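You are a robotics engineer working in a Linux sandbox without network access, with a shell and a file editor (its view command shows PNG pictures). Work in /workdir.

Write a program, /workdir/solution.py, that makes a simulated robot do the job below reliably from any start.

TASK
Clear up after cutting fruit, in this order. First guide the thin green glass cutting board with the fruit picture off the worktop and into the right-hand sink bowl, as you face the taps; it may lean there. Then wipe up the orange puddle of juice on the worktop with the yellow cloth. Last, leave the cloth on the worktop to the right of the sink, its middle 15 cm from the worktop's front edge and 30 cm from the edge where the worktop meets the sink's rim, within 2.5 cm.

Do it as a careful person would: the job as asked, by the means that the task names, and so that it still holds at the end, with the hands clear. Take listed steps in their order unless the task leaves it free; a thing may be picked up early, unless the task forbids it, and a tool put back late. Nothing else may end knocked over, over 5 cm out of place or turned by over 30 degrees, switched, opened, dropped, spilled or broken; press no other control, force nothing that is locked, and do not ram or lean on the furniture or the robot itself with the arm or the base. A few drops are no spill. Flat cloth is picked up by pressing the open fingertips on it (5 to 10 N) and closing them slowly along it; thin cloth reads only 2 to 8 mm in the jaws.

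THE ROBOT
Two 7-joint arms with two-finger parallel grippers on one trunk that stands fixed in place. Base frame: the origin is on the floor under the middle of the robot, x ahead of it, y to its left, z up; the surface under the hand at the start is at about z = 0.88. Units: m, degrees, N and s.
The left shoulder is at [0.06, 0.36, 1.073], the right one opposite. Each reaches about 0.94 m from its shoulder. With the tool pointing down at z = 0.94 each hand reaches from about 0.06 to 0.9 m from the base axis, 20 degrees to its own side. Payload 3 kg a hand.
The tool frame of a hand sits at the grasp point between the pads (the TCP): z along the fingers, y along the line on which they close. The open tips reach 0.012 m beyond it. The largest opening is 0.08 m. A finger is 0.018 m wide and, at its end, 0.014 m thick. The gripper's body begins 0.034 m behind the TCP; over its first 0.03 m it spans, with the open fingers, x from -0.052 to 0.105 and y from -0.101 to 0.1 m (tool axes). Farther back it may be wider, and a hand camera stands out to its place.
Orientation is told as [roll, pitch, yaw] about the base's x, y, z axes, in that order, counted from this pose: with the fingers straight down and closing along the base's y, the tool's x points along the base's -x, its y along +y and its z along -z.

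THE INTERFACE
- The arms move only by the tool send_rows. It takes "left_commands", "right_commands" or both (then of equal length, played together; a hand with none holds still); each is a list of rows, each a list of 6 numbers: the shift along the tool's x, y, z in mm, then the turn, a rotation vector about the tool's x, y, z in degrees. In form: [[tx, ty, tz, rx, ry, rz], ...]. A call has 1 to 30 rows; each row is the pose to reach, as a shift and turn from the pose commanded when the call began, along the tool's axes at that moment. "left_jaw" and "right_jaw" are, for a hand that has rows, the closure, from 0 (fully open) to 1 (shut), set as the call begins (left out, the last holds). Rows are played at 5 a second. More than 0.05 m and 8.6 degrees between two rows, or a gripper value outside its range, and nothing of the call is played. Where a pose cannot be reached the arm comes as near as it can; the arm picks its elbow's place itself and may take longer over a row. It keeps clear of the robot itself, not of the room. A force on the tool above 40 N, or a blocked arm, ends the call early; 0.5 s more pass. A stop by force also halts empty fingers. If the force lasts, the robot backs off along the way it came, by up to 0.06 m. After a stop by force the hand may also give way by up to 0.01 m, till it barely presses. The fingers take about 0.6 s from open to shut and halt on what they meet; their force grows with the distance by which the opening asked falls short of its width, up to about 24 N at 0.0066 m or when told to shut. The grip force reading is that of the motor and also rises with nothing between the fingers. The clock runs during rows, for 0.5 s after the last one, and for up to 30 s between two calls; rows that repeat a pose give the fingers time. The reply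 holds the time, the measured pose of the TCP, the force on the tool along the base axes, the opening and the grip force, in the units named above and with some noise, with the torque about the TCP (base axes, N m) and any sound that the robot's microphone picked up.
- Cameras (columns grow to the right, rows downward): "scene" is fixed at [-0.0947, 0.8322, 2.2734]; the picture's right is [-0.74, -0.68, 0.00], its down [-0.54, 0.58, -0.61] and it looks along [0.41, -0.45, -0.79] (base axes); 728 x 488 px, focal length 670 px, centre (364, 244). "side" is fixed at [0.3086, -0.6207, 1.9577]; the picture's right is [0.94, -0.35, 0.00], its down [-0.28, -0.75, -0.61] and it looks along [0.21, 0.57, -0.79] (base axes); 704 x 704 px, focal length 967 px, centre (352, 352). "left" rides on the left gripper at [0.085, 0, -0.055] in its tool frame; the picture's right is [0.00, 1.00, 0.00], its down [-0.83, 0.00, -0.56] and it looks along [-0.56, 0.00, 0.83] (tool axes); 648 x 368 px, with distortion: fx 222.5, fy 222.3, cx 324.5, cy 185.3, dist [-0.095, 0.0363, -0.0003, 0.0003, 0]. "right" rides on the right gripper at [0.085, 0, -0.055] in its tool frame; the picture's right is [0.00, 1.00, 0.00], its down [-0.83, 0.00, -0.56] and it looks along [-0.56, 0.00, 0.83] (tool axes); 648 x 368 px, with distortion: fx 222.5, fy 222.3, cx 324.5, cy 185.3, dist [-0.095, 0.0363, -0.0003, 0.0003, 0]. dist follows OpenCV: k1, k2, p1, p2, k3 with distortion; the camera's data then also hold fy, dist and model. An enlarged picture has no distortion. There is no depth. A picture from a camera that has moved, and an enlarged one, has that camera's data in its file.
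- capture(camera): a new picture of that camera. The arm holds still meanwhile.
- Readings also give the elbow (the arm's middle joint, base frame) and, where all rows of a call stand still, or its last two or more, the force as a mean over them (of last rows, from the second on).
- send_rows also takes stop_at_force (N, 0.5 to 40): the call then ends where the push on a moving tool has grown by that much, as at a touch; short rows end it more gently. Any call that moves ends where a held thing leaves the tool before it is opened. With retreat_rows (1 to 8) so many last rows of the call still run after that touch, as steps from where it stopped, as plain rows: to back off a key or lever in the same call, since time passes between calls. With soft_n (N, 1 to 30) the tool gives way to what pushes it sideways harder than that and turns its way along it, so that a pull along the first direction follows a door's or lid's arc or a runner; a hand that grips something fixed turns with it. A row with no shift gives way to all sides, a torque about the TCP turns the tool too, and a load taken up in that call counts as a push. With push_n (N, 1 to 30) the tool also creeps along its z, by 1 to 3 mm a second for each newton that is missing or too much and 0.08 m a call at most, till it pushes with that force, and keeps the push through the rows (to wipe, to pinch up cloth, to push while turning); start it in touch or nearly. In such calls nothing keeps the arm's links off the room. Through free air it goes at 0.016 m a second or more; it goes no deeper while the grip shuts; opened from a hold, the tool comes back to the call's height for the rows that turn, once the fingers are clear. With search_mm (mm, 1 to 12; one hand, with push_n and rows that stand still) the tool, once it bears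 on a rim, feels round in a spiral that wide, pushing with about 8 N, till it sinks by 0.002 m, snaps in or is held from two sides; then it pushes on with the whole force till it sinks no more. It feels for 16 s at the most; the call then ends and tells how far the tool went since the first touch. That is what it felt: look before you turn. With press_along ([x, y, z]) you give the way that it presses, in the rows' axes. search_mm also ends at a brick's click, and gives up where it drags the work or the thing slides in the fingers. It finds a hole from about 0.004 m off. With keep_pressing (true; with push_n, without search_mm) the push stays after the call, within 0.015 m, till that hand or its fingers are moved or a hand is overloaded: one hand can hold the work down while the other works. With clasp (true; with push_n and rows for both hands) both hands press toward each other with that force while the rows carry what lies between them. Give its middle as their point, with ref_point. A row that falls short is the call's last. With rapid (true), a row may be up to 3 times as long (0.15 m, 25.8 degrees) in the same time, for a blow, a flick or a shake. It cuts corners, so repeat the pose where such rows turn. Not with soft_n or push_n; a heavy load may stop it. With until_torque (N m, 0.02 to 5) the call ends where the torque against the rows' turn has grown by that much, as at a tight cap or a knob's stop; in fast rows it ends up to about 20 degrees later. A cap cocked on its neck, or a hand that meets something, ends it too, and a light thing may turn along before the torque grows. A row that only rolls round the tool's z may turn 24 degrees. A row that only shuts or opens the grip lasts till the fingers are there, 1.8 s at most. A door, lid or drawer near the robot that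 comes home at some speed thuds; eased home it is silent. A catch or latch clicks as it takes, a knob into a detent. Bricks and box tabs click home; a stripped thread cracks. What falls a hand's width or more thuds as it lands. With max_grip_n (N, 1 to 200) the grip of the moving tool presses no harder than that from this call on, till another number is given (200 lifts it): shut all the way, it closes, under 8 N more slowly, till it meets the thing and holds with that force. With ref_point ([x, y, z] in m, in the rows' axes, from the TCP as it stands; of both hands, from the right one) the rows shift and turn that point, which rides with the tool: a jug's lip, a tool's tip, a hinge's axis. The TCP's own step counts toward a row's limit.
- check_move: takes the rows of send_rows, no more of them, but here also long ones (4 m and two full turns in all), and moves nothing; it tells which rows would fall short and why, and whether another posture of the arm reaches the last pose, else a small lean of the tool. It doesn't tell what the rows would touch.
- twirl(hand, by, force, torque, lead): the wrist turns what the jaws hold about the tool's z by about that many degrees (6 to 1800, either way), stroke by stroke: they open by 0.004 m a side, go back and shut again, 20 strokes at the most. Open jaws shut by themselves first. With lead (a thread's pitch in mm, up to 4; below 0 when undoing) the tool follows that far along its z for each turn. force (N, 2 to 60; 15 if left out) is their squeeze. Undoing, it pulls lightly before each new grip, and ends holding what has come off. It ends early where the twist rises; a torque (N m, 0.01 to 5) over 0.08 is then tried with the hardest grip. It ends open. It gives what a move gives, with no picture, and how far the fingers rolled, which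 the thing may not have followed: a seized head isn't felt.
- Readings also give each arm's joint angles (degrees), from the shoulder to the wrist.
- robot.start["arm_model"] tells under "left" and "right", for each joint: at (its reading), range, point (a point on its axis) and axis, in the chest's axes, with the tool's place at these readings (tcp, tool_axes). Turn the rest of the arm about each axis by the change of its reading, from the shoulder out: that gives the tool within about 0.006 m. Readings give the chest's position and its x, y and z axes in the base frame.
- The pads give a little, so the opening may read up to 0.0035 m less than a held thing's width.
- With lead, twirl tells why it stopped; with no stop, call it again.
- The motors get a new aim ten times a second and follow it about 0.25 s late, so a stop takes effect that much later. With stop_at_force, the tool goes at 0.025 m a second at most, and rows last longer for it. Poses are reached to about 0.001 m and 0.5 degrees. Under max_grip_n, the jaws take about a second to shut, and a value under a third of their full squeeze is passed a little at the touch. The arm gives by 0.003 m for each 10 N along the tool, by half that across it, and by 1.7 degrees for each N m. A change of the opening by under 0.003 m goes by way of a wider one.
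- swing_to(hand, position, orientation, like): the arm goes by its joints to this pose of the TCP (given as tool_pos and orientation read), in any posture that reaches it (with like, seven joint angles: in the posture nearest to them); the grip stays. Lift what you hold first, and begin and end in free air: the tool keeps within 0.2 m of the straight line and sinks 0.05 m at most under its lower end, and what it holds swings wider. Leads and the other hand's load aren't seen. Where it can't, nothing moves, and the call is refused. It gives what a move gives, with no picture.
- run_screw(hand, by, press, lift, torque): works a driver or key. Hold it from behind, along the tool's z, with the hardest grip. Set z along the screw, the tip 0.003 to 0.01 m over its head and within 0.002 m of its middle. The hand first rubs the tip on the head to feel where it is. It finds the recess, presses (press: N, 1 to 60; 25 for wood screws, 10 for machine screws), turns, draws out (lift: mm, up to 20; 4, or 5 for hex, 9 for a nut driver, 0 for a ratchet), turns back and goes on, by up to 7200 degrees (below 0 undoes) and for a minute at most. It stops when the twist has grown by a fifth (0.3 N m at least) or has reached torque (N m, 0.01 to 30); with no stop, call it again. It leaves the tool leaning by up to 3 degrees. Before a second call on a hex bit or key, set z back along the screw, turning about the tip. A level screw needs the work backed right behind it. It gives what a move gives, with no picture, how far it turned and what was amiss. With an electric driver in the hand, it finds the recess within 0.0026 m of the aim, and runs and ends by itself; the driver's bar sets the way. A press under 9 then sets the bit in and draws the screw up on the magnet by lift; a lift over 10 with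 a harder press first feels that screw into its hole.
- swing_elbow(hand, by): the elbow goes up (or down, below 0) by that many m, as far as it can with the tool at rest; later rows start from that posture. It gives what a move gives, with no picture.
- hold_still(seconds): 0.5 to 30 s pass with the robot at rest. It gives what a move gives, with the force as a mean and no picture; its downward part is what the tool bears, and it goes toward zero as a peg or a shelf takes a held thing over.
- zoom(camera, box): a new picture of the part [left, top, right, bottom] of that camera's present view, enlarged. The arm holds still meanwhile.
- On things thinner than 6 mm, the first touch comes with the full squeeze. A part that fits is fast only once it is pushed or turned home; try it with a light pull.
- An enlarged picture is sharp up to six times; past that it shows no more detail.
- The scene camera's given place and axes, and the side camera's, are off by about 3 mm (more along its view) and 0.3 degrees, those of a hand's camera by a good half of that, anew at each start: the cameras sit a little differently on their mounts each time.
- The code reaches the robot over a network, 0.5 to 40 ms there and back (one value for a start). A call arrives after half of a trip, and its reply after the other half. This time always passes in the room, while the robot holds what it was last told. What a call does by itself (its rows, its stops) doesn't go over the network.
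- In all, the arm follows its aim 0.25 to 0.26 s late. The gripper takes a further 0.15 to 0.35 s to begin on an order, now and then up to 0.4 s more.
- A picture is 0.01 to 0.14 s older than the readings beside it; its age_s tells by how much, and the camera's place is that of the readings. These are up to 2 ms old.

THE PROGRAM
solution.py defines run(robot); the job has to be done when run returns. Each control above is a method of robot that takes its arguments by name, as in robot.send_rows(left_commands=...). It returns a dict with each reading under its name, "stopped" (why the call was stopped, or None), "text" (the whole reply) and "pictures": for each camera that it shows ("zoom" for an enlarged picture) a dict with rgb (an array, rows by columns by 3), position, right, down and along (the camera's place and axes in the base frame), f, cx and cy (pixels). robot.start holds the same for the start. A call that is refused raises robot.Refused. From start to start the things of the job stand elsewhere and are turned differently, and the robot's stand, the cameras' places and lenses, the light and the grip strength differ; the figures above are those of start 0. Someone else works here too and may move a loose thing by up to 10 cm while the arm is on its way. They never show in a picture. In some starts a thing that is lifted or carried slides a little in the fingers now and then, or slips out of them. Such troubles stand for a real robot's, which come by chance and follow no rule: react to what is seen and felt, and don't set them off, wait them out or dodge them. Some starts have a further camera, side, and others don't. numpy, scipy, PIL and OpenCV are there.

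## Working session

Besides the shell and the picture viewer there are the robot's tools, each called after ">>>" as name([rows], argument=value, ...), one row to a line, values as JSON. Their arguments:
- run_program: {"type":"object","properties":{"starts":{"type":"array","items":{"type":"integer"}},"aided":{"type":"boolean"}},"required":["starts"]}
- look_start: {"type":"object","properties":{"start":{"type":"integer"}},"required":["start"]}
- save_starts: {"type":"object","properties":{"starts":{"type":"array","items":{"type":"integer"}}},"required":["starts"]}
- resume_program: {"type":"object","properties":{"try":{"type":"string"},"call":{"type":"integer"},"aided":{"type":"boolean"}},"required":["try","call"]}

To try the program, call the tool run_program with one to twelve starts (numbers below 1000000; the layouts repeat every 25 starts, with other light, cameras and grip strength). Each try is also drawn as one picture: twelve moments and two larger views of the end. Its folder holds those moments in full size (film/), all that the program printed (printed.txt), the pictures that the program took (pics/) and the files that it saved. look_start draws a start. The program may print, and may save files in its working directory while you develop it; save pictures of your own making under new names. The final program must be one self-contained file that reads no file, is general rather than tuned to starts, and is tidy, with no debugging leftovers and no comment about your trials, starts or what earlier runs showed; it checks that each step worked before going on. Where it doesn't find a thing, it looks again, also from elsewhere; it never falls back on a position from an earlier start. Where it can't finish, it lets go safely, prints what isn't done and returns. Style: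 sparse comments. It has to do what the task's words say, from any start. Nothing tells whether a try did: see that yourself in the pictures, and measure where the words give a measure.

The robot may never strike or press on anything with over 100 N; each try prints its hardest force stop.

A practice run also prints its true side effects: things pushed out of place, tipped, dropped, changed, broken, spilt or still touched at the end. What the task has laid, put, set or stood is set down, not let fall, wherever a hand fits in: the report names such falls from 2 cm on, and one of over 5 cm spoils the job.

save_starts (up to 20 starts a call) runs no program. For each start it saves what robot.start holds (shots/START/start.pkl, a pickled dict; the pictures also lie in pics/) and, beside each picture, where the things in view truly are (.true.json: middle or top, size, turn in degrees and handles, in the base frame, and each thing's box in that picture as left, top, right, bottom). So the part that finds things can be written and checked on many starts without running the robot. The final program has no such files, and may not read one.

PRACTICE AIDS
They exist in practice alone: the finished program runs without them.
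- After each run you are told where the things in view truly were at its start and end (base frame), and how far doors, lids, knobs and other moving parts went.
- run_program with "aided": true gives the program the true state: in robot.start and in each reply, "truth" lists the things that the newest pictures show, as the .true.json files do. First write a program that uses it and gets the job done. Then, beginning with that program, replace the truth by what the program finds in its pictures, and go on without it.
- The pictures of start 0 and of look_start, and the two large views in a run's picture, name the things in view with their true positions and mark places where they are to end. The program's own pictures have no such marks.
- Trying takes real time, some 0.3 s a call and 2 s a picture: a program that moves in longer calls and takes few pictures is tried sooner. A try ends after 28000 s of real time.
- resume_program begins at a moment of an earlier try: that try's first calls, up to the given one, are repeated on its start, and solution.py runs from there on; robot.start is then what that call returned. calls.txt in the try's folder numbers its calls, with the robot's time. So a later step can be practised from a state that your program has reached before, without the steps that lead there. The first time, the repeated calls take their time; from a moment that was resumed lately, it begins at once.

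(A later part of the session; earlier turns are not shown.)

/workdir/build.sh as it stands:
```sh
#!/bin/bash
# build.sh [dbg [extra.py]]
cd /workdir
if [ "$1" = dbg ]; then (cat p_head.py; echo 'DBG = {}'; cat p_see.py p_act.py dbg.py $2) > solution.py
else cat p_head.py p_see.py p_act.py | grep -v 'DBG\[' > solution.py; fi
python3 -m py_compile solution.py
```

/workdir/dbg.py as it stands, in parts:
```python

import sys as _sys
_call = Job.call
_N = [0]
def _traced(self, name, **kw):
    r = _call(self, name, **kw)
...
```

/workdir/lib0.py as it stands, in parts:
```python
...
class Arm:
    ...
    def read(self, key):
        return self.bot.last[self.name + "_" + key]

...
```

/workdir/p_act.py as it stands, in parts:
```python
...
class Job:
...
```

```bash
cd /workdir; head -95 runs/016_start4/printed.txt | cut -c1-175
```

```text
1 2 l go<survey<_sv [0.5424, 0.3211, 1.1502] [0.0, 17.9, -0.1] [-0.3, 0.0, 0.3] [0.0, -0.03, -0.01] 0.0798 0.0 
2 pic left survey<_sv
     find_front_edge [0.4332, 1.0885] {'front': np.float64(0.8686705580489107)}
3 4 r go<survey<_sv [0.1196, -0.1631, 1.1595] [0.0, 17.9, 0.1] [-0.5, 0.3, 0.0] [0.0, -0.02, 0.02] 0.0802 0.0 
4 5 l go<look_at<survey [0.1369, 0.1997, 1.1607] [0.2, 18.1, 0.0] [-0.2, 0.9, -0.4] [-0.03, 0.01, 0.01] 0.0798 0.1 
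5 pic left look_at<survey<_sv
     find_front_edge [-0.0059, -1.2603] {'front': np.float64(0.8142086798961373)}
     find_rim 0.11483009686404266 {'rim': (np.float64(0.02988412310146629), np.float64(0.014353512717453184))}
6 pic left survey<_sv
     find_rim 0.12303898277970718 {'rim': (np.float64(0.03160970031283166), np.float64(0.010186132789499992))}
FRAME [0.4277 0.1229 0.    ] -0.17
7 7 r go<look_at<search [0.1497, -0.2832, 1.1603] [-0.0, 18.1, -0.2] [-1.5, 0.7, 1.0] [0.0, -0.05, -0.03] 0.0802 0.1 
8 pic right look_at<search<locate_board
     find_board ([0.1386, -0.3137], 0.2, np.float64(0.347), np.float64(0.251)) {'board': (array([0.97, 1.01, 1.02, 1.  ]), np.float64(0.995))}
9 8 l go<look_at<pull_board [0.122, 0.0561, 1.1585] [-0.3, 17.8, 0.1] [-0.4, -0.1, -0.4] [0.02, -0.01, -0.02] 0.0798 0.1 
10 pic left look_at<pull_board<put_board_in_sink
11 10 r go<press<pull_board [0.1691, -0.3111, 0.9586] [0.2, 0.1, -0.2] [-0.9, -0.0, 0.1] [-0.04, -0.01, 0.02] 0.0802 0.0 
12 11 r go<press<pull_board [0.168, -0.3139, 0.921] [-0.2, -0.4, 0.3] [-0.1, -0.3, 0.5] [0.01, -0.03, -0.01] 0.0802 0.1 
13 13 r feel<press<pull_board [0.1708, -0.313, 0.8964] [-0.1, -0.4, 0.3] [0.2, -0.5, -0.3] [0.03, 0.03, 0.02] 0.0801 0.0 STOP
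14 14 r stay<press<pull_board [0.1708, -0.313, 0.8963] [0.0, -0.5, 0.3] [-2.1, -0.5, 11.2] [0.03, 0.13, 0.03] 0.0801 0.0 
15 pic left pull_board<put_board_in_sink
     board_unmoved True 
16 17 r slide<pull_board<put_board_in_sink [0.1004, -0.3137, 0.8961] [0.0, -0.2, -0.3] [5.1, -1.8, 9.4] [-0.11, 0.04, 0.03] 0.0801 0.0 
17 18 r go<rise<pull_board [0.0983, -0.3144, 0.9742] [0.0, 0.2, -0.2] [-0.4, 0.1, 0.0] [-0.01, 0.01, 0.0] 0.0802 0.0 
18 20 r go<look_at<search [0.107, -0.3133, 1.1616] [-0.3, 17.8, -0.1] [-0.1, -0.4, 0.1] [-0.04, 0.0, -0.02] 0.0802 0.2 
19 pic right look_at<search<locate_board
     find_board ([0.068, -0.3148], -0.5, np.float64(0.345), np.float64(0.249)) {'board': (array([0.74, 1.01, 1.01, 1.01]), np.float64(0.987))}
20 22 l go<look_at<search [0.1182, 0.1984, 1.1607] [-0.3, 18.1, 0.1] [0.2, -0.4, -0.2] [0.01, 0.01, 0.02] 0.0798 0.1 
21 pic left look_at<search<locate_cloth
     find_cloth ([0.0827, 0.1946], -1.5, 0.281, 0.086) 
22 24 l go<press<hold_cloth [0.0847, 0.1989, 0.9635] [0.3, 0.0, -1.4] [-0.3, -0.0, -1.4] [-0.02, -0.03, -0.02] 0.0798 0.0 
23 25 l go<press<hold_cloth [0.0807, 0.1932, 0.9169] [0.0, -0.2, -1.9] [-0.4, 0.5, 0.4] [0.02, -0.03, 0.0] 0.0798 0.0 
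24 27 l feel<press<hold_cloth [0.0831, 0.1932, 0.8972] [0.0, -0.2, -1.8] [-0.7, -0.0, 1.3] [0.05, 0.03, 0.03] 0.0798 0.1 STOP
25 28 l stay<press<hold_cloth [0.0834, 0.1931, 0.8968] [-0.0, -0.3, -1.8] [-2.6, 1.0, 8.2] [0.0, 0.06, 0.01] 0.0798 0.0 
26 pic left hold_cloth<move_cloth<clear_bowl
       {'held': 1.0}
27 29 l slide<move_cloth<clear_bowl [0.0448, 0.1944, 0.8951] [0.0, 0.0, 0.1] [-0.3, 0.5, 3.6] [0.08, -0.01, -0.03] 0.0798 0.2 
28 30 l go<rise<move_cloth [0.0436, 0.1948, 0.9783] [-0.3, 0.1, 0.1] [0.8, 0.2, 0.3] [-0.02, 0.06, 0.02] 0.0798 0.1 
29 32 l go<look_at<search [0.0866, 0.1949, 1.1626] [0.1, 17.9, 0.1] [0.4, 0.3, 0.4] [0.0, 0.03, -0.01] 0.0798 0.0 
30 pic left look_at<search<locate_cloth
     find_cloth ([0.0501, 0.2017], 1.9, 0.279, 0.087) 
31 35 r go<park<grip_board [0.0284, -0.6213, 1.1375] [25.0, 9.9, 0.1] [0.3, -0.3, -0.4] [0.02, 0.0, 0.0] 0.0802 0.0 
32 39 l go<grip_board<put_board_in_sink [-0.0203, -0.0212, 1.0962] [0.2, 0.3, -89.8] [0.3, -0.8, -0.1] [-0.01, 0.06, -0.03] 0.0798 0.3 
33 43 l go<grip_board<put_board_in_sink [-0.0972, -0.3139, 1.0033] [89.8, 0.0, -90.3] [0.0, -0.4, -0.5] [-0.03, -0.03, 0.03] 0.048 0.1 
34 45 l go<grip_board<put_board_in_sink [-0.0996, -0.3136, 0.8818] [89.9, 0.0, -90.6] [0.7, 0.5, 0.9] [-0.03, 0.01, 0.01] 0.048 0.0 
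35 46 l go<grip_board<put_board_in_sink [-0.0828, -0.3135, 0.8817] [90.0, -0.1, -90.6] [-1.3, 0.8, 0.7] [0.04, -0.01, 0.01] 0.048 0.1 
36 pic right grip_board<put_board_in_sink
     board_unmoved True 
37 48 l feel<grip_board<put_board_in_sink [-0.0292, -0.3131, 0.8815] [90.0, 0.0, -90.6] [-0.6, -0.6, 0.2] [-0.01, 0.02, -0.01] 0.048 0.1 
38 51 l stay<grip_board<put_board_in_sink [-0.0292, -0.3131, 0.882] [90.0, 0.0, -90.6] [-1.0, 0.9, 2.6] [0.05, 0.0, -0.01] 0.0039 21.7 
39 56 l stand_board_up<put_board_in_sink [0.136, -0.315, 1.099] [15.5, -0.4, -90.1] [-1.3, 0.2, -8.6] [0.0, 0.21, 0.0] 0.0039 22.0 
40 58 l go<stand_board_up<put_board_in_sink [0.1401, -0.2942, 1.126] [0.0, 0.1, -90.6] [0.6, 0.2, -8.9] [0.01, -0.04, 0.04] 0.0039 22.0 
41 61 l go<carry_board<put_board_in_sink [0.1694, -0.1494, 1.1255] [-0.3, 0.7, -70.2] [0.1, -0.6, -9.4] [0.02, 0.02, 0.0] 0.0039 22.1 
42 66 l go<carry_board<put_board_in_sink [0.19, 0.0779, 1.1258] [-0.4, 0.1, -0.0] [-0.3, -0.5, -7.8] [0.08, -0.06, 0.01] 0.0039 22.0 
43 68 l go<carry_board<put_board_in_sink [0.1995, 0.1386, 1.1267] [-0.0, -0.4, 15.2] [0.0, 0.0, -8.8] [0.05, 0.03, 0.0] 0.0039 21.5 
44 70 l go<carry_board<put_board_in_sink [0.2978, 0.1677, 1.1243] [0.1, 0.2, 15.0] [-0.6, -0.2, -9.0] [-0.01, -0.06, -0.01] 0.0039 21.7 
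45 72 l go<carry_board<put_board_in_sink [0.3029, 0.1669, 1.0293] [-0.2, 0.0, 15.1] [1.0, -0.8, -9.2] [-0.07, -0.04, 0.0] 0.0039 22.3 
46 74 l go<carry_board<put_board_in_sink [0.3026, 0.1758, 1.0025] [0.1, 0.2, 0.3] [0.5, -0.5, -7.2] [0.01, -0.01, 0.0] 0.0039 21.5 
47 76 l go<lean_board<put_board_in_sink [0.3014, 0.1757, 0.9633] [19.9, -0.1, -0.1] [0.3, -0.2, -7.9] [-0.25, -0.04, 0.01] 0.0039 21.7 
48 79 l feel<lean_board<put_board_in_sink [0.3023, 0.1741, 0.9415] [20.0, -0.2, -0.2] [1.5, 1.0, -8.2] [-0.2, -0.12, -0.08] 0.0039 22.0 STOP
49 80 l lean_board<put_board_in_sink [0.3019, 0.1664, 0.9207] [32.2, -0.2, -0.4] [4.6, -1.6, -3.6] [-0.08, -0.09, -0.36] 0.0039 21.8 
50 82 l feel<lean_board<put_board_in_sink [0.3023, 0.1881, 0.9205] [32.2, 0.0, -0.2] [3.6, -0.6, -4.0] [-0.16, -0.07, -0.19] 0.0039 21.7 
51 83 l feel<lean_board<put_board_in_sink [0.3012, 0.1952, 0.9211] [32.5, 0.2, -0.2] [-2.3, -1.3, -4.5] [-0.2, -0.02, 0.03] 0.0039 22.0 STOP
52 84 l feel<lean_board<put_board_in_sink [0.3015, 0.1969, 0.9214] [32.6, 0.2, -0.0] [-0.5, -0.0, -5.6] [-0.05, 0.05, 0.04] 0.0039 22.2 STOP
53 85 l go<lean_board<put_board_in_sink [0.3016, 0.1996, 0.9228] [31.4, -0.1, -0.0] [-0.9, -1.9, -1.6] [0.02, 0.05, 0.0] 0.0206 1.5 
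54 87 l go<lean_board<put_board_in_sink [0.3018, 0.2007, 0.9255] [30.3, -0.1, 0.3] [-0.8, -1.9, -1.7] [0.03, 0.05, -0.04] 0.0499 1.1 
55 88 l go<lean_board<put_board_in_sink [0.3013, 0.1974, 0.9204] [23.8, 0.3, -0.1] [-0.5, -0.4, -3.0] [0.12, 0.03, -0.02] 0.0799 0.0 
56 91 l go<lean_board<put_board_in_sink [0.3019, 0.178, 0.9043] [16.9, -0.2, -0.1] [-0.4, 0.3, -0.5] [0.06, -0.04, -0.05] 0.0799 0.0 
57 93 l go<lean_board<put_board_in_sink [0.3003, 0.1655, 0.8895] [10.2, 0.0, 0.1] [-0.4, -0.3, -2.5] [0.14, 0.03, -0.01] 0.0799 0.0 
58 94 l go<lean_board<put_board_in_sink [0.3022, 0.1552, 0.8774] [3.8, 0.0, -0.1] [0.1, -1.2, -1.3] [0.04, 0.01, 0.02] 0.0799 0.1 
59 96 l go<lean_board<put_board_in_sink [0.3012, 0.1421, 0.8611] [0.0, -0.2, 0.3] [0.6, 0.9, 0.4] [-0.04, 0.0, 0.0] 0.0799 0.2 
60 98 l go<lean_board<put_board_in_sink [0.3011, 0.1343, 0.8623] [0.1, -0.1, -0.3] [-0.4, 0.6, 0.1] [-0.07, 0.01, 0.01] 0.0799 0.1 
61 100 l go<lean_board<put_board_in_sink [0.3019, 0.136, 0.9527] [0.0, -0.1, -0.2] [-0.3, 0.4, 0.2] [-0.05, 0.03, 0.03] 0.0799 0.1 
62 102 l go<lean_board<put_board_in_sink [0.1799, 0.1499, 1.0792] [-0.1, 10.0, 0.1] [0.8, -0.9, 0.6] [-0.03, 0.03, 0.02] 0.0799 0.1 
63 103 l go<look_at<board_in_bowl [0.1512, 0.1796, 1.1561] [0.1, 18.1, -0.0] [0.8, -0.1, 0.6] [-0.01, -0.03, 0.01] 0.0799 0.2 
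64 pic left look_at<board_in_bowl<put_board_in_sink
       {'inbowl': [0.0108, 0.0]}
65 105 l go<look_at<locate_juice [0.1475, -0.0582, 1.1651] [0.2, 18.2, 0.1] [-0.5, -0.5, 0.5] [-0.03, 0.0, -0.02] 0.0799 0.1 
66 pic left look_at<locate_juice<wipe_up
     find_juice (1894, [0.089, -0.106], [0.155, -0.019]) 
67 108 l go<look_at<search [0.0928, 0.1986, 1.1577] [-0.2, 18.2, -0.1] [-0.5, 0.1, -0.3] [-0.04, 0.02, 0.0] 0.0799 0.2 
68 pic left look_at<search<locate_cloth
     find_cloth ([0.0504, 0.2018], 2.0, 0.279, 0.087) 
69 111 l go<press<hold_cloth [0.0538, 0.1338, 0.9593] [0.1, -0.1, 2.2] [-0.5, -0.2, -0.5] [-0.06, -0.01, -0.01] 0.0799 0.0 
70 112 l go<press<hold_cloth [0.0524, 0.1294, 0.9196] [-0.0, -0.1, 2.2] [-0.2, 0.3, -0.2] [-0.01, 0.03, 0.03] 0.0799 0.1 
71 115 l feel<press<hold_cloth [0.0534, 0.1284, 0.8959] [0.1, -0.1, 2.2] [-0.0, 0.2, 2.1] [0.06, 0.01, 0.01] 0.0799 0.1 STOP
72 116 l stay<press<hold_cloth [0.0536, 0.1284, 0.8956] [0.3, -0.2, 2.3] [-2.5, -1.0, 5.8] [0.13, -0.03, 0.07] 0.0799 0.1 
73 pic left hold_cloth<move_cloth<wipe
       {'held': 1.0}
74 122 l slide<move_cloth<wipe [0.0441, -0.1712, 0.8945] [-0.3, -0.2, -0.0] [-0.0, 3.5, 8.9] [0.01, -0.01, 0.04] 0.0798 0.1 
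75 124 l go<rise<move_cloth [0.0435, -0.1714, 0.9795] [-0.3, -0.2, -0.1] [-0.5, 0.1, -0.8] [-0.01, -0.02, -0.02] 0.0799 0.1 
76 126 l go<look_at<search [0.0864, -0.0968, 1.1584] [-0.1, 18.3, 0.2] [0.2, 0.6, -0.3] [0.0, 0.0, -0.03] 0.0799 0.1 
77 pic left look_at<search<locate_cloth
     find_cloth ([0.0447, -0.0975], 0.0, 0.278, 0.086) 
78 128 l go<press<hold_cloth [0.0449, -0.0651, 0.9602] [-0.2, 0.2, -0.0] [0.5, 0.9, -0.5] [0.02, -0.01, 0.04] 0.0799 0.1 
```

View /workdir/runs/016_start4/film.png

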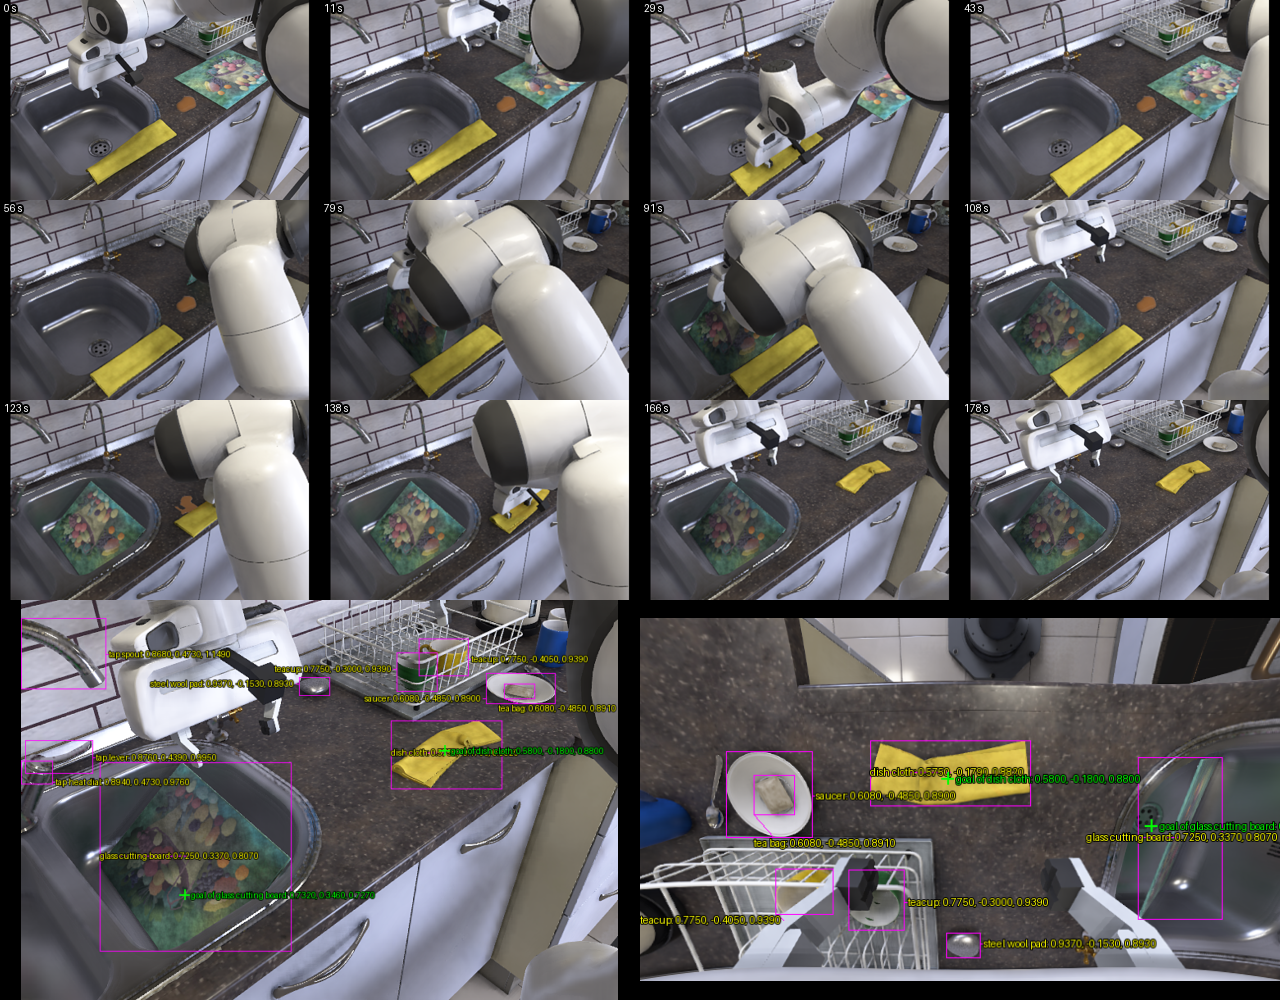

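```bash
cd /workdir; python3 - <<'E'
s=open('dbg.py').read()
s=s.replace("import sys as _sys\n","import sys as _sys\n_T = open('trace.txt', 'w', buffering=1)\ndef _p(*a): print(*a, file=_T)\n")
head,tail=s.split("_call = Job.call")
tail=tail.replace('print(','_p(')
open('dbg.py','w').write(head+"_call = Job.call"+tail)
E
./build.sh dbg
```

```text
(no output)
```

>>> run_program(starts=[25,26,27,28,29,30,31,32])

```text
start 25: the program ran to its end; ended at 164 s after 101 calls; force stops 0; side effects: none; picture: runs/017_start25/film.png
truly, at the start (base frame, m): glass cutting board middle [0.615, -0.141, 0.882], turned -90.0 degrees; right sink bowl top [0.782, 0.397, 0.727], turned -90.0 degrees; dish cloth middle [0.563, 0.371, 0.882]; sink side worktop top [0.65, -0.12, 0.88], turned -90.0 degrees; teacup middle [0.825, -0.25, 0.939], turned -20.0 degrees; teacup middle [0.825, -0.355, 0.939], turned 25.0 degrees; steel wool pad middle [0.987, -0.103, 0.893]; tea bag middle [0.658, -0.435, 0.891]; dish rack middle [0.908, -0.38, 0.946], turned -90.0 degrees; saucer middle [0.658, -0.435, 0.89], turned -90.0 degrees; right burner knob middle [0.383, 0.698, 0.9], turned to 0.0 degrees (shut 0.0, open 180.0); drip tray middle [0.908, -0.38, 0.886], turned -90.0 degrees; tap spout middle [0.918, 0.523, 1.149], turned to 0.0 degrees (shut 0.0, open -100.0); tap lever middle [0.926, 0.489, 0.995], turned to -0.0 degrees (shut 0.0, open 25.0); filter tap handle middle [0.967, 0.141, 0.925], turned to 0.0 degrees (shut 0.0, open 90.0); back burner knob middle [0.317, 0.698, 0.9], turned to 0.0 degrees (shut 0.0, open 180.0)
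truly, at the end (base frame, m): glass cutting board middle [0.777, 0.387, 0.809], turned -3.0 degrees; right sink bowl top [0.782, 0.397, 0.727], turned -90.0 degrees; dish cloth middle [0.626, -0.129, 0.882]; sink side worktop top [0.65, -0.12, 0.88], turned -90.0 degrees; teacup middle [0.825, -0.25, 0.939], turned -20.0 degrees; teacup middle [0.825, -0.355, 0.939], turned 25.0 degrees; tea bag middle [0.658, -0.435, 0.891]; saucer middle [0.658, -0.435, 0.89], turned -90.0 degrees; teaspoon middle [0.655, -0.545, 0.887], turned -18.0 degrees; dish rack middle [0.908, -0.38, 0.946], turned -90.0 degrees; mug middle [0.685, -0.645, 0.927], turned 170.0 degrees; drip tray middle [0.908, -0.38, 0.886], turned -90.0 degrees; steel wool pad middle [0.987, -0.103, 0.893]; mug middle [0.715, -0.745, 0.927], turned -155.0 degrees
truly, parts that move: right burner knob turns from 0 (shut) to 180 (open) degrees: 0 at the start, 0 to 0 on the way, 0 at the end; tap spout turns from 0 (shut) to -100 (open) degrees: 0 at the start, 0 to 0 on the way, 0 at the end; tap lever turns from 0 (shut) to 25 (open) degrees: -0 at the start, -0 to -0 on the way, -0 at the end; filter tap handle turns from 0 (shut) to 90 (open) degrees: 0 at the start, 0 to 0 on the way, 0 at the end; back burner knob turns from 0 (shut) to 180 (open) degrees: 0 at the start, 0 to 0 on the way, 0 at the end; tap heat dial turns from -40 (shut) to 40 (open) degrees: 0 at the start, 0 to 0 on the way, 0 at the end; pan cupboard door turns from 0 (shut) to 95 (open) degrees: 0 at the start, 0 to 0 on the way, 0 at the end; oven temperature dial turns from 0 (shut) to 260 (open) degrees: -0 at the start, -0 to -0 on the way, -0 at the end
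Not finished: the left arm fell short of its aim

start 26: the program ran to its end; ended at 176 s after 107 calls; force stops 0; side effects: none; picture: runs/017_start26/film.png
truly, at the start (base frame, m): glass cutting board middle [0.565, -0.141, 0.882], turned -90.0 degrees; right sink bowl top [0.732, 0.397, 0.727], turned -90.0 degrees; dish cloth middle [0.513, 0.371, 0.882]; sink side worktop top [0.6, -0.12, 0.88], turned -90.0 degrees; tap spout middle [0.868, 0.523, 1.149], turned to 0.0 degrees (shut 0.0, open -100.0); tap lever middle [0.876, 0.489, 0.995], turned to -0.0 degrees (shut 0.0, open 25.0); tap heat dial middle [0.893, 0.523, 0.976], turned to 0.0 degrees (shut -40.0, open 40.0); teacup middle [0.775, -0.25, 0.939], turned -20.0 degrees
truly, at the end (base frame, m): glass cutting board middle [0.728, 0.389, 0.807], turned -2.0 degrees; right sink bowl top [0.732, 0.397, 0.727], turned -90.0 degrees; dish cloth middle [0.582, -0.129, 0.882]; sink side worktop top [0.6, -0.12, 0.88], turned -90.0 degrees; teacup middle [0.775, -0.25, 0.939], turned -20.0 degrees; tap spout middle [0.868, 0.523, 1.149], turned to 0.0 degrees (shut 0.0, open -100.0); teacup middle [0.775, -0.355, 0.939], turned 25.0 degrees; tap lever middle [0.876, 0.489, 0.995], turned to -0.0 degrees (shut 0.0, open 25.0); tea bag middle [0.608, -0.435, 0.891]; saucer middle [0.608, -0.435, 0.89], turned -90.0 degrees; tap heat dial middle [0.893, 0.523, 0.976], turned to 0.0 degrees (shut -40.0, open 40.0); steel wool pad middle [0.937, -0.103, 0.893]; right burner knob middle [0.333, 0.698, 0.9], turned to 0.0 degrees (shut 0.0, open 180.0); dish rack middle [0.858, -0.38, 0.946], turned -90.0 degrees
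truly, parts that move: tap spout turns from 0 (shut) to -100 (open) degrees: 0 at the start, 0 to 0 on the way, 0 at the end; tap lever turns from 0 (shut) to 25 (open) degrees: -0 at the start, -0 to -0 on the way, -0 at the end; tap heat dial turns from -40 (shut) to 40 (open) degrees: 0 at the start, 0 to 0 on the way, 0 at the end; right burner knob turns from 0 (shut) to 180 (open) degrees: 0 at the start, 0 to 0 on the way, 0 at the end; filter tap handle turns from 0 (shut) to 90 (open) degrees: 0 at the start, 0 to 0 on the way, 0 at the end; pan cupboard door turns from 0 (shut) to 95 (open) degrees: 0 at the start, 0 to 0 on the way, 0 at the end; back burner knob turns from 0 (shut) to 180 (open) degrees: 0 at the start, 0 to 0 on the way, 0 at the end; sink cupboard door turns from 0 (shut) to 100 (open) degrees: 0 at the start, 0 to 0 on the way, 0 at the end
Done.

start 27: the program ran to its end; ended at 177 s after 108 calls; force stops 0; side effects: none; picture: runs/017_start27/film.png
truly, at the start (base frame, m): glass cutting board middle [0.565, -0.191, 0.882], turned -90.0 degrees; right sink bowl top [0.732, 0.346, 0.727], turned -90.0 degrees; dish cloth middle [0.513, 0.321, 0.882]; sink side worktop top [0.6, -0.17, 0.88], turned -90.0 degrees; teacup middle [0.775, -0.3, 0.939], turned -20.0 degrees; teacup middle [0.775, -0.405, 0.939], turned 25.0 degrees; tap spout middle [0.868, 0.473, 1.149], turned to 0.0 degrees (shut 0.0, open -100.0); tap lever middle [0.876, 0.439, 0.995], turned to -0.0 degrees (shut 0.0, open 25.0); tea bag middle [0.608, -0.485, 0.891]; dish rack middle [0.858, -0.43, 0.946], turned -90.0 degrees; saucer middle [0.608, -0.485, 0.89], turned -90.0 degrees; steel wool pad middle [0.937, -0.153,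 0.893]; tap heat dial middle [0.894, 0.473, 0.976], turned to 0.0 degrees (shut -40.0, open 40.0); drip tray middle [0.858, -0.43, 0.886], turned -90.0 degrees; green bottle lid middle [0.745, 0.697, 0.996], turned -90.0 degrees; right burner knob middle [0.333, 0.648, 0.9], turned to 0.0 degrees (shut 0.0, open 180.0)
truly, at the end (base frame, m): glass cutting board middle [0.724, 0.339, 0.807], turned -3.0 degrees; right sink bowl top [0.732, 0.346, 0.727], turned -90.0 degrees; dish cloth middle [0.575, -0.181, 0.882]; sink side worktop top [0.6, -0.17, 0.88], turned -90.0 degrees; teacup middle [0.775, -0.3, 0.939], turned -20.0 degrees; tap spout middle [0.868, 0.473, 1.149], turned to 0.0 degrees (shut 0.0, open -100.0); teacup middle [0.775, -0.405, 0.939], turned 25.0 degrees; tap lever middle [0.876, 0.439, 0.995], turned to -0.0 degrees (shut 0.0, open 25.0); tea bag middle [0.608, -0.485, 0.891]; saucer middle [0.608, -0.485, 0.89], turned -90.0 degrees; tap heat dial middle [0.894, 0.473, 0.976], turned to 0.0 degrees (shut -40.0, open 40.0); right burner knob middle [0.333, 0.648, 0.9], turned to 0.0 degrees (shut 0.0, open 180.0); steel wool pad middle [0.937, -0.153, 0.893]
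truly, parts that move: tap spout turns from 0 (shut) to -100 (open) degrees: 0 at the start, 0 to 0 on the way, 0 at the end; tap lever turns from 0 (shut) to 25 (open) degrees: -0 at the start, -0 to -0 on the way, -0 at the end; tap heat dial turns from -40 (shut) to 40 (open) degrees: 0 at the start, 0 to 0 on the way, 0 at the end; right burner knob turns from 0 (shut) to 180 (open) degrees: 0 at the start, 0 to 0 on the way, 0 at the end; back burner knob turns from 0 (shut) to 180 (open) degrees: 0 at the start, 0 to 0 on the way, 0 at the end; filter tap handle turns from 0 (shut) to 90 (open) degrees: 0 at the start, 0 to 0 on the way, 0 at the end; pan cupboard door turns from 0 (shut) to 95 (open) degrees: 0 at the start, 0 to 0 on the way, 0 at the end; oven temperature dial turns from 0 (shut) to 260 (open) degrees: -0 at the start, -0 to -0 on the way, -0 at the end
Done.

start 28: the program ran to its end; ended at 187 s after 117 calls; force stops 0; side effects: none; picture: runs/017_start28/film.png
truly, at the start (base frame, m): glass cutting board middle [0.565, -0.141, 0.882], turned -90.0 degrees; right sink bowl top [0.732, 0.396, 0.727], turned -90.0 degrees; dish cloth middle [0.513, 0.371, 0.882]; sink side worktop top [0.6, -0.12, 0.88], turned -90.0 degrees; teacup middle [0.775, -0.25, 0.939], turned -20.0 degrees; teacup middle [0.775, -0.355, 0.939], turned 25.0 degrees; tea bag middle [0.608, -0.435, 0.891]; saucer middle [0.608, -0.435, 0.89], turned -90.0 degrees; dish rack middle [0.858, -0.38, 0.946], turned -90.0 degrees; steel wool pad middle [0.937, -0.103, 0.893]
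truly, at the end (base frame, m): glass cutting board middle [0.724, 0.39, 0.807], turned -3.0 degrees; right sink bowl top [0.732, 0.396, 0.727], turned -90.0 degrees; dish cloth middle [0.577, -0.13, 0.882]; sink side worktop top [0.6, -0.12, 0.88], turned -90.0 degrees; teacup middle [0.775, -0.25, 0.939], turned -20.0 degrees; tap spout middle [0.868, 0.523, 1.149], turned to 0.0 degrees (shut 0.0, open -100.0); teacup middle [0.775, -0.355, 0.939], turned 25.0 degrees; tap lever middle [0.876, 0.489, 0.995], turned to -0.0 degrees (shut 0.0, open 25.0); tea bag middle [0.608, -0.435, 0.891]; saucer middle [0.608, -0.435, 0.89], turned -90.0 degrees; tap heat dial middle [0.894, 0.523, 0.976], turned to 0.0 degrees (shut -40.0, open 40.0); steel wool pad middle [0.937, -0.103, 0.893]; dish rack middle [0.858, -0.38, 0.946], turned -90.0 degrees
truly, parts that move: filter tap handle turns from 0 (shut) to 90 (open) degrees: 0 at the start, 0 to 0 on the way, 0 at the end; tap spout turns from 0 (shut) to -100 (open) degrees: 0 at the start, 0 to 0 on the way, 0 at the end; pan cupboard door turns from 0 (shut) to 95 (open) degrees: 0 at the start, 0 to 0 on the way, 0 at the end; right burner knob turns from 0 (shut) to 180 (open) degrees: 0 at the start, 0 to 0 on the way, 0 at the end; tap heat dial turns from -40 (shut) to 40 (open) degrees: 0 at the start, 0 to 0 on the way, 0 at the end; oven temperature dial turns from 0 (shut) to 260 (open) degrees: -0 at the start, -0 to -0 on the way, -0 at the end; sink cupboard door turns from 0 (shut) to 100 (open) degrees: 0 at the start, 0 to 0 on the way, 0 at the end; tap lever turns from 0 (shut) to 25 (open) degrees: -0 at the start, -0 to -0 on the way, -0 at the end
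Done.

start 29: the program ran to its end; ended at 175 s after 106 calls; force stops 0; side effects: none; picture: runs/017_start29/film.png
truly, at the start (base frame, m): glass cutting board middle [0.565, -0.191, 0.882], turned -90.0 degrees; right sink bowl top [0.732, 0.346, 0.727], turned -90.0 degrees; dish cloth middle [0.513, 0.321, 0.882]; sink side worktop top [0.6, -0.17, 0.88], turned -90.0 degrees; teacup middle [0.775, -0.3, 0.939], turned -20.0 degrees; tap lever middle [0.876, 0.439, 0.995], turned to -0.0 degrees (shut 0.0, open 25.0); tap spout middle [0.868, 0.473, 1.149], turned to 0.0 degrees (shut 0.0, open -100.0); teacup middle [0.775, -0.405, 0.939], turned 25.0 degrees; tap heat dial middle [0.894, 0.473, 0.976], turned to 0.0 degrees (shut -40.0, open 40.0); filter tap handle middle [0.917, 0.091, 0.925], turned to 0.0 degrees (shut 0.0, open 90.0); sponge middle [0.962, 0.194, 1.262]; tea bag middle [0.608, -0.485, 0.891]; wire basket middle [0.982, 0.302, 1.345], turned -90.0 degrees; saucer middle [0.608, -0.485, 0.89], turned -90.0 degrees; dish rack middle [0.858, -0.43, 0.946], turned -90.0 degrees; sponge middle [0.97, 0.19, 1.292]
truly, at the end (base frame, m): glass cutting board middle [0.725, 0.338, 0.807], turned -3.0 degrees; right sink bowl top [0.732, 0.346, 0.727], turned -90.0 degrees; dish cloth middle [0.577, -0.179, 0.882]; sink side worktop top [0.6, -0.17, 0.88], turned -90.0 degrees; teacup middle [0.775, -0.3, 0.939], turned -20.0 degrees; tap spout middle [0.868, 0.473, 1.149], turned to 0.0 degrees (shut 0.0, open -100.0); teacup middle [0.775, -0.405, 0.939], turned 25.0 degrees; tap lever middle [0.876, 0.439, 0.995], turned to -0.0 degrees (shut 0.0, open 25.0); tea bag middle [0.608, -0.485, 0.891];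 saucer middle [0.608, -0.485, 0.89], turned -90.0 degrees; tap heat dial middle [0.894, 0.473, 0.976], turned to 0.0 degrees (shut -40.0, open 40.0); right burner knob middle [0.333, 0.648, 0.9], turned to 0.0 degrees (shut 0.0, open 180.0); steel wool pad middle [0.937, -0.153, 0.893]
truly, parts that move: tap lever turns from 0 (shut) to 25 (open) degrees: -0 at the start, -0 to -0 on the way, -0 at the end; tap spout turns from 0 (shut) to -100 (open) degrees: 0 at the start, 0 to 0 on the way, 0 at the end; tap heat dial turns from -40 (shut) to 40 (open) degrees: 0 at the start, 0 to 0 on the way, 0 at the end; filter tap handle turns from 0 (shut) to 90 (open) degrees: 0 at the start, 0 to 0 on the way, 0 at the end; pan cupboard door turns from 0 (shut) to 95 (open) degrees: 0 at the start, 0 to 0 on the way, 0 at the end; right burner knob turns from 0 (shut) to 180 (open) degrees: 0 at the start, 0 to 0 on the way, 0 at the end; back burner knob turns from 0 (shut) to 180 (open) degrees: 0 at the start, 0 to 0 on the way, 0 at the end; oven temperature dial turns from 0 (shut) to 260 (open) degrees: -0 at the start, -0 to -0 on the way, -0 at the end
Done.

start 30: the program ran to its end; ended at 193 s after 116 calls; force stops 0; side effects: none; picture: runs/017_start30/film.png
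truly, at the start (base frame, m): glass cutting board middle [0.565, -0.191, 0.882], turned -90.0 degrees; right sink bowl top [0.732, 0.346, 0.727], turned -90.0 degrees; dish cloth middle [0.513, 0.321, 0.882]; sink side worktop top [0.6, -0.17, 0.88], turned -90.0 degrees; teacup middle [0.775, -0.3, 0.939], turned -20.0 degrees; teacup middle [0.775, -0.405, 0.939], turned 25.0 degrees; steel wool pad middle [0.937, -0.153, 0.893]; tap lever middle [0.876, 0.439, 0.995], turned to -0.0 degrees (shut 0.0, open 25.0); tap spout middle [0.868, 0.473, 1.149], turned to 0.0 degrees (shut 0.0, open -100.0); tea bag middle [0.608, -0.485, 0.891]; saucer middle [0.608, -0.485, 0.89], turned -90.0 degrees; dish rack middle [0.858, -0.43, 0.946], turned -90.0 degrees; filter tap handle middle [0.917, 0.091, 0.925], turned to 0.0 degrees (shut 0.0, open 90.0)
truly, at the end (base frame, m): glass cutting board middle [0.729, 0.337, 0.809], turned -3.0 degrees; right sink bowl top [0.732, 0.346, 0.727], turned -90.0 degrees; dish cloth middle [0.576, -0.178, 0.881]; sink side worktop top [0.6, -0.17, 0.88], turned -90.0 degrees; teacup middle [0.775, -0.3, 0.939], turned -20.0 degrees; tap spout middle [0.868, 0.473, 1.149], turned to 0.0 degrees (shut 0.0, open -100.0); teacup middle [0.775, -0.405, 0.939], turned 25.0 degrees; tap lever middle [0.876, 0.439, 0.995], turned to -0.0 degrees (shut 0.0, open 25.0); tea bag middle [0.608, -0.485, 0.891]; saucer middle [0.608, -0.485, 0.89], turned -90.0 degrees; tap heat dial middle [0.894, 0.473, 0.976], turned to 0.0 degrees (shut -40.0, open 40.0); right burner knob middle [0.333, 0.648, 0.9], turned to 0.0 degrees (shut 0.0, open 180.0); steel wool pad middle [0.937, -0.153, 0.893]
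truly, parts that move: tap lever turns from 0 (shut) to 25 (open) degrees: -0 at the start, -0 to -0 on the way, -0 at the end; tap spout turns from 0 (shut) to -100 (open) degrees: 0 at the start, 0 to 0 on the way, 0 at the end; filter tap handle turns from 0 (shut) to 90 (open) degrees: 0 at the start, 0 to 0 on the way, 0 at the end; tap heat dial turns from -40 (shut) to 40 (open) degrees: 0 at the start, 0 to 0 on the way, 0 at the end; right burner knob turns from 0 (shut) to 180 (open) degrees: 0 at the start, 0 to 0 on the way, 0 at the end; back burner knob turns from 0 (shut) to 180 (open) degrees: 0 at the start, 0 to 0 on the way, 0 at the end; oven temperature dial turns from 0 (shut) to 260 (open) degrees: -0 at the start, -0 to -0 on the way, -0 at the end; sink cupboard door turns from 0 (shut) to 100 (open) degrees: 0 at the start, 0 to 0 on the way, 0 at the end
Done.

start 31: the program ran to its end; ended at 177 s after 107 calls; force stops 0; side effects: none; picture: runs/017_start31/film.png
truly, at the start (base frame, m): glass cutting board middle [0.565, -0.191, 0.882], turned -90.0 degrees; right sink bowl top [0.732, 0.346, 0.727], turned -90.0 degrees; dish cloth middle [0.513, 0.321, 0.882]; sink side worktop top [0.6, -0.17, 0.88], turned -90.0 degrees; teacup middle [0.775, -0.3, 0.939], turned -20.0 degrees; teacup middle [0.775, -0.405, 0.939], turned 25.0 degrees; tea bag middle [0.608, -0.485, 0.891]; saucer middle [0.608, -0.485, 0.89], turned -90.0 degrees; dish rack middle [0.858, -0.43, 0.946], turned -90.0 degrees; steel wool pad middle [0.937, -0.153, 0.893]; drip tray middle [0.858, -0.43, 0.886], turned -90.0 degrees; tap spout middle [0.868, 0.473, 1.149], turned to 0.0 degrees (shut 0.0, open -100.0); tap lever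 middle [0.876, 0.439, 0.995], turned to -0.0 degrees (shut 0.0, open 25.0); filter tap handle middle [0.917, 0.091, 0.925], turned to 0.0 degrees (shut 0.0, open 90.0); teaspoon middle [0.605, -0.595, 0.887], turned -18.0 degrees
truly, at the end (base frame, m): glass cutting board middle [0.728, 0.338, 0.809], turned -3.0 degrees; right sink bowl top [0.732, 0.346, 0.727], turned -90.0 degrees; dish cloth middle [0.578, -0.18, 0.882]; sink side worktop top [0.6, -0.17, 0.88], turned -90.0 degrees; teacup middle [0.775, -0.3, 0.939], turned -20.0 degrees; tap spout middle [0.868, 0.473, 1.149], turned to 0.0 degrees (shut 0.0, open -100.0); teacup middle [0.775, -0.405, 0.939], turned 25.0 degrees; tap lever middle [0.876, 0.439, 0.995], turned to -0.0 degrees (shut 0.0, open 25.0); tea bag middle [0.608, -0.485, 0.891]; saucer middle [0.608, -0.485, 0.89], turned -90.0 degrees; tap heat dial middle [0.894, 0.473, 0.976], turned to 0.0 degrees (shut -40.0, open 40.0); right burner knob middle [0.333, 0.648, 0.9], turned to 0.0 degrees (shut 0.0, open 180.0); steel wool pad middle [0.937, -0.153, 0.893]
truly, parts that move: tap spout turns from 0 (shut) to -100 (open) degrees: 0 at the start, 0 to 0 on the way, 0 at the end; tap lever turns from 0 (shut) to 25 (open) degrees: -0 at the start, -0 to -0 on the way, -0 at the end; filter tap handle turns from 0 (shut) to 90 (open) degrees: 0 at the start, 0 to 0 on the way, 0 at the end; tap heat dial turns from -40 (shut) to 40 (open) degrees: 0 at the start, 0 to 0 on the way, 0 at the end; right burner knob turns from 0 (shut) to 180 (open) degrees: 0 at the start, 0 to 0 on the way, 0 at the end; pan cupboard door turns from 0 (shut) to 95 (open) degrees: 0 at the start, 0 to 0 on the way, 0 at the end; back burner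 knob turns from 0 (shut) to 180 (open) degrees: 0 at the start, 0 to 0 on the way, 0 at the end; oven temperature dial turns from 0 (shut) to 260 (open) degrees: -0 at the start, -0 to -0 on the way, -0 at the end
Done.

start 32: the program ran to its end; ended at 173 s after 106 calls; force stops 0; side effects: none; picture: runs/017_start32/film.png
truly, at the start (base frame, m): glass cutting board middle [0.565, -0.191, 0.882], turned -90.0 degrees; right sink bowl top [0.732, 0.346, 0.727], turned -90.0 degrees; dish cloth middle [0.513, 0.321, 0.882]; sink side worktop top [0.6, -0.17, 0.88], turned -90.0 degrees; teacup middle [0.775, -0.3, 0.939], turned -20.0 degrees; teacup middle [0.775, -0.405, 0.939], turned 25.0 degrees; tap spout middle [0.868, 0.473, 1.149], turned to 0.0 degrees (shut 0.0, open -100.0); tap lever middle [0.876, 0.439, 0.995], turned to -0.0 degrees (shut 0.0, open 25.0)
truly, at the end (base frame, m): glass cutting board middle [0.725, 0.337, 0.807], turned -3.0 degrees; right sink bowl top [0.732, 0.346, 0.727], turned -90.0 degrees; dish cloth middle [0.573, -0.182, 0.882]; sink side worktop top [0.6, -0.17, 0.88], turned -90.0 degrees; teacup middle [0.775, -0.3, 0.939], turned -20.0 degrees; tap spout middle [0.868, 0.473, 1.149], turned to 0.0 degrees (shut 0.0, open -100.0); teacup middle [0.775, -0.405, 0.939], turned 25.0 degrees; tap lever middle [0.876, 0.439, 0.995], turned to -0.0 degrees (shut 0.0, open 25.0); tea bag middle [0.608, -0.485, 0.891]; saucer middle [0.608, -0.485, 0.89], turned -90.0 degrees; tap heat dial middle [0.894, 0.473, 0.976], turned to 0.0 degrees (shut -40.0, open 40.0)
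truly, parts that move: tap spout turns from 0 (shut) to -100 (open) degrees: 0 at the start, 0 to 0 on the way, 0 at the end; tap lever turns from 0 (shut) to 25 (open) degrees: -0 at the start, -0 to -0 on the way, -0 at the end; filter tap handle turns from 0 (shut) to 90 (open) degrees: 0 at the start, 0 to 0 on the way, 0 at the end; tap heat dial turns from -40 (shut) to 40 (open) degrees: 0 at the start, 0 to 0 on the way, 0 at the end; right burner knob turns from 0 (shut) to 180 (open) degrees: 0 at the start, 0 to 0 on the way, 0 at the end; oven temperature dial turns from 0 (shut) to 260 (open) degrees: -0 at the start, -0 to -0 on the way, -0 at the end; sink cupboard door turns from 0 (shut) to 100 (open) degrees: 0 at the start, 0 to 0 on the way, 0 at the end; pan cupboard door turns from 0 (shut) to 95 (open) degrees: 0 at the start, 0 to 0 on the way, 0 at the end
Done.
```

```bash
cd /workdir; tail -8 runs/017_start25/trace.txt | cut -c1-300; for s in 25 26 27 28 29 30 31 32; do echo "== $s"; grep -E "FRAME|find_board|unmoved|find_cloth|find_juice|inbowl|held" runs/017_start$s/trace.txt | sed 's/np.float64//g; s/{.board.*//; s/^ *//; s/find_//' | tr '\n' ';' | cut -c1-900; echo; done
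```

```text
95 154 l go<press<hold_cloth [0.1367, -0.1604, 0.9186] [-0.2, 0.0, -6.2] [-0.1, -0.7, -0.4] [0.05, 0.0, -0.03] 0.0798 0.1 
96 156 l feel<press<hold_cloth [0.1367, -0.1591, 0.8953] [0.1, -0.1, -6.2] [0.5, 0.4, 0.9] [-0.06, -0.04, 0.01] 0.0798 0.1 STOP
97 157 l stay<press<hold_cloth [0.1373, -0.1596, 0.8945] [-0.1, -0.3, -6.2] [-0.7, 1.8, 7.5] [-0.08, 0.04, 0.0] 0.0798 0.1 
98 pic left hold_cloth<move_cloth<lay_cloth_down
       {'held': 1.0}
99 162 l slide<move_cloth<lay_cloth_down [0.15, -0.3649, 0.8945] [-0.1, -0.1, -0.3] [0.8, 1.9, 8.3] [-0.17, 0.03, -0.04] 0.0798 0.1 
100 163 l go<rise<move_cloth [0.148, -0.365, 0.9755] [0.2, 0.0, -0.3] [0.2, -0.5, 0.6] [-0.04, 0.0, 0.02] 0.0798 0.1 
101 164 l go<rise<park [0.1473, -0.3637, 1.0025] [0.2, -0.1, 0.2] [-0.5, -0.0, 0.0] [0.01, 0.01, -0.04] 0.0798 0.1  left hand out of reach, approached as far as the arm can: row 2 (row 2: the arm is stretched; short by 0.028 m and 0.0 degrees)
== 25
FRAME [0.4825 0.1705 0.    ] -0.17;board ([0.1347, -0.3119], 0.4, (0.352), (0.254)) ;board_unmoved True ;board ([0.0755, -0.3124], 0.1, (0.35), (0.253)) ;cloth ([0.0818, 0.1945], -1.5, 0.276, 0.084) ;{'held': 1.0};cloth ([0.049, 0.1993], 0.0, 0.276, 0.084) ;board_unmoved True ;{'inbowl': [0.0118, 0.0]};juice (1751, [0.091, -0.105], [0.153, -0.019]) ;cloth ([0.0493, 0.1996], 0.0, 0.275, 0.084) ;{'held': 1.0};cloth ([0.0456, -0.0999], 0.8, 0.275, 0.084) ;{'held': 1.0};cloth ([0.1436, -0.0945], -6.3, 0.267, 0.1) ;{'held': 1.0};

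== 26
FRAME [0.4319 0.1677 0.    ] 0.52;board ([0.1312, -0.3124], -0.6, (0.346), (0.25)) ;board_unmoved True ;board ([0.0714, -0.3139], -0.1, (0.345), (0.249)) ;cloth ([0.0813, 0.1977], -1.8, 0.279, 0.086) ;{'held': 1.0};cloth ([0.0489, 0.2029], 1.1, 0.278, 0.087) ;board_unmoved True ;{'inbowl': [0.0066, 0.0]};juice (1904, [0.085, -0.103], [0.151, -0.016]) ;cloth ([0.049, 0.2033], 1.0, 0.278, 0.087) ;{'held': 1.0};cloth ([0.0422, -0.1002], 1.3, 0.276, 0.085) ;{'held': 1.0};cloth ([0.1419, -0.0902], -8.7, 0.266, 0.109) ;{'held': 1.0};cloth ([0.1512, -0.2971], 0.4, 0.27, 0.107) ;juice None ;juice None ;

== 27
FRAME [0.429  0.1203 0.    ] -0.06;board ([0.1372, -0.3116], 0.0, (0.348), (0.251)) ;board_unmoved True ;board ([0.0698, -0.312], -1.0, (0.346), (0.249)) ;cloth ([0.0834, 0.1971], -1.5, 0.281, 0.086) ;{'held': 1.0};cloth ([0.0508, 0.2032], 1.5, 0.279, 0.086) ;board_unmoved True ;{'inbowl': [0.0395, 0.0]};juice (1943, [0.089, -0.104], [0.155, -0.017]) ;cloth ([0.0517, 0.2041], 1.5, 0.279, 0.086) ;{'held': 1.0};cloth ([0.0444, -0.1016], 0.7, 0.28, 0.085) ;{'held': 1.0};cloth ([0.1445, -0.0912], -8.6, 0.268, 0.11) ;{'held': 1.0};cloth ([0.1496, -0.2971], 1.6, 0.269, 0.107) ;juice None ;juice None ;

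== 28
FRAME [0.4291 0.1708 0.    ] 0.17;board None ;board ([0.1356, -0.3108], -0.2, (0.343), (0.248)) ;board_unmoved True ;board None ;board None ;board None ;board ([0.0686, -0.3115], -0.3, (0.344), (0.248)) ;cloth ([0.0834, 0.1951], -1.5, 0.278, 0.085) ;{'held': 1.0};cloth ([0.0494, 0.201], 1.0, 0.278, 0.085) ;board_unmoved True ;{'inbowl': [0.023, 0.0012]};juice (1793, [0.09, -0.104], [0.153, -0.018]) ;cloth ([0.0498, 0.2012], 1.0, 0.278, 0.085) ;{'held': 1.0};cloth ([0.0448, -0.1], 0.0, 0.277, 0.084) ;{'held': 1.0};cloth ([0.1436, -0.0926], -6.8, 0.268, 0.103) ;{'held': 1.0};cloth ([0.1496, -0.2976], 1.5, 0.27, 0.1) ;juice None ;juice None ;

== 29
FRAME [0.4309 0.1199 0.    ] 0.06;board ([0.1354, -0.3097], -0.3, (0.346), (0.25)) ;board_unmoved True ;board ([0.0756, -0.3071], -1.9, (0.345), (0.249)) ;cloth ([0.0824, 0.1944], -1.7, 0.277, 0.086) ;{'held': 1.0};cloth ([0.0496, 0.2016], 1.2, 0.277, 0.086) ;board_unmoved True ;{'inbowl': [0.0097, 0.0]};juice (1882, [0.088, -0.104], [0.153, -0.019]) ;cloth ([0.0494, 0.201], 1.1, 0.275, 0.085) ;{'held': 1.0};cloth ([0.0428, -0.0992], 1.4, 0.275, 0.084) ;{'held': 1.0};cloth ([0.1449, -0.0897], -6.7, 0.267, 0.106) ;{'held': 1.0};cloth ([0.1501, -0.2946], 0.0, 0.27, 0.103) ;juice None ;juice None ;

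== 30
FRAME [0.4322 0.1216 0.    ] -0.11;board ([0.1359, -0.3116], 0.1, (0.349), (0.252)) ;board_unmoved True ;board ([0.0702, -0.3101], 0.1, (0.347), (0.25)) ;cloth ([0.0817, 0.1956], -1.7, 0.278, 0.085) ;{'held': 1.0};cloth ([0.0496, 0.203], -0.4, 0.277, 0.085) ;board_unmoved True ;{'inbowl': [0.0276, 0.0]};juice (1846, [0.089, -0.104], [0.152, -0.019]) ;cloth ([0.0496, 0.2028], 0.0, 0.276, 0.084) ;{'held': 1.0};cloth ([0.0446, -0.101], 0.0, 0.275, 0.083) ;{'held': 1.0};cloth ([0.1451, -0.0947], -5.5, 0.268, 0.1) ;{'held': 1.0};cloth ([0.1549, -0.291], -4.1, 0.278, 0.09) ;{'held': 1.0};cloth ([0.1496, -0.2962], -1.1, 0.273, 0.089) ;juice None ;juice None ;

== 31
FRAME [0.4299 0.1201 0.    ] -0.0;board ([0.1365, -0.3093], 0.1, (0.345), (0.249)) ;board_unmoved True ;board ([0.0761, -0.3094], 0.4, (0.343), (0.248)) ;cloth ([0.0835, 0.1953], -1.5, 0.282, 0.087) ;{'held': 1.0};cloth ([0.0496, 0.2021], 0.3, 0.279, 0.086) ;board_unmoved True ;{'inbowl': [0.0137, 0.0]};juice (1953, [0.09, -0.105], [0.156, -0.017]) ;cloth ([0.0497, 0.2016], 0.7, 0.279, 0.086) ;{'held': 1.0};cloth ([0.0441, -0.0997], 0.6, 0.279, 0.086) ;{'held': 1.0};cloth ([0.1475, -0.092], -2.6, 0.274, 0.102) ;{'held': 1.0};cloth ([0.1506, -0.2959], 0.0, 0.271, 0.1) ;juice None ;juice None ;

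== 32
FRAME [0.4258 0.1212 0.    ] -0.06;board ([0.1376, -0.3139], -0.0, (0.349), (0.252)) ;board_unmoved True ;board ([0.0705, -0.3131], -0.3, (0.346), (0.25)) ;cloth ([0.0834, 0.1944], -2.1, 0.282, 0.087) ;{'held': 1.0};cloth ([0.0507, 0.2025], 1.3, 0.278, 0.087) ;board_unmoved True ;{'inbowl': [0.0096, 0.0]};juice (2041, [0.088, -0.105], [0.156, -0.016]) ;cloth ([0.052, 0.2034], 1.3, 0.281, 0.088) ;{'held': 1.0};cloth ([0.0428, -0.0977], 0.7, 0.279, 0.087) ;{'held': 1.0};cloth ([0.1446, -0.0894], -5.7, 0.269, 0.104) ;{'held': 1.0};cloth ([0.1468, -0.3013], 1.5, 0.272, 0.105) ;juice None ;juice None ;
```

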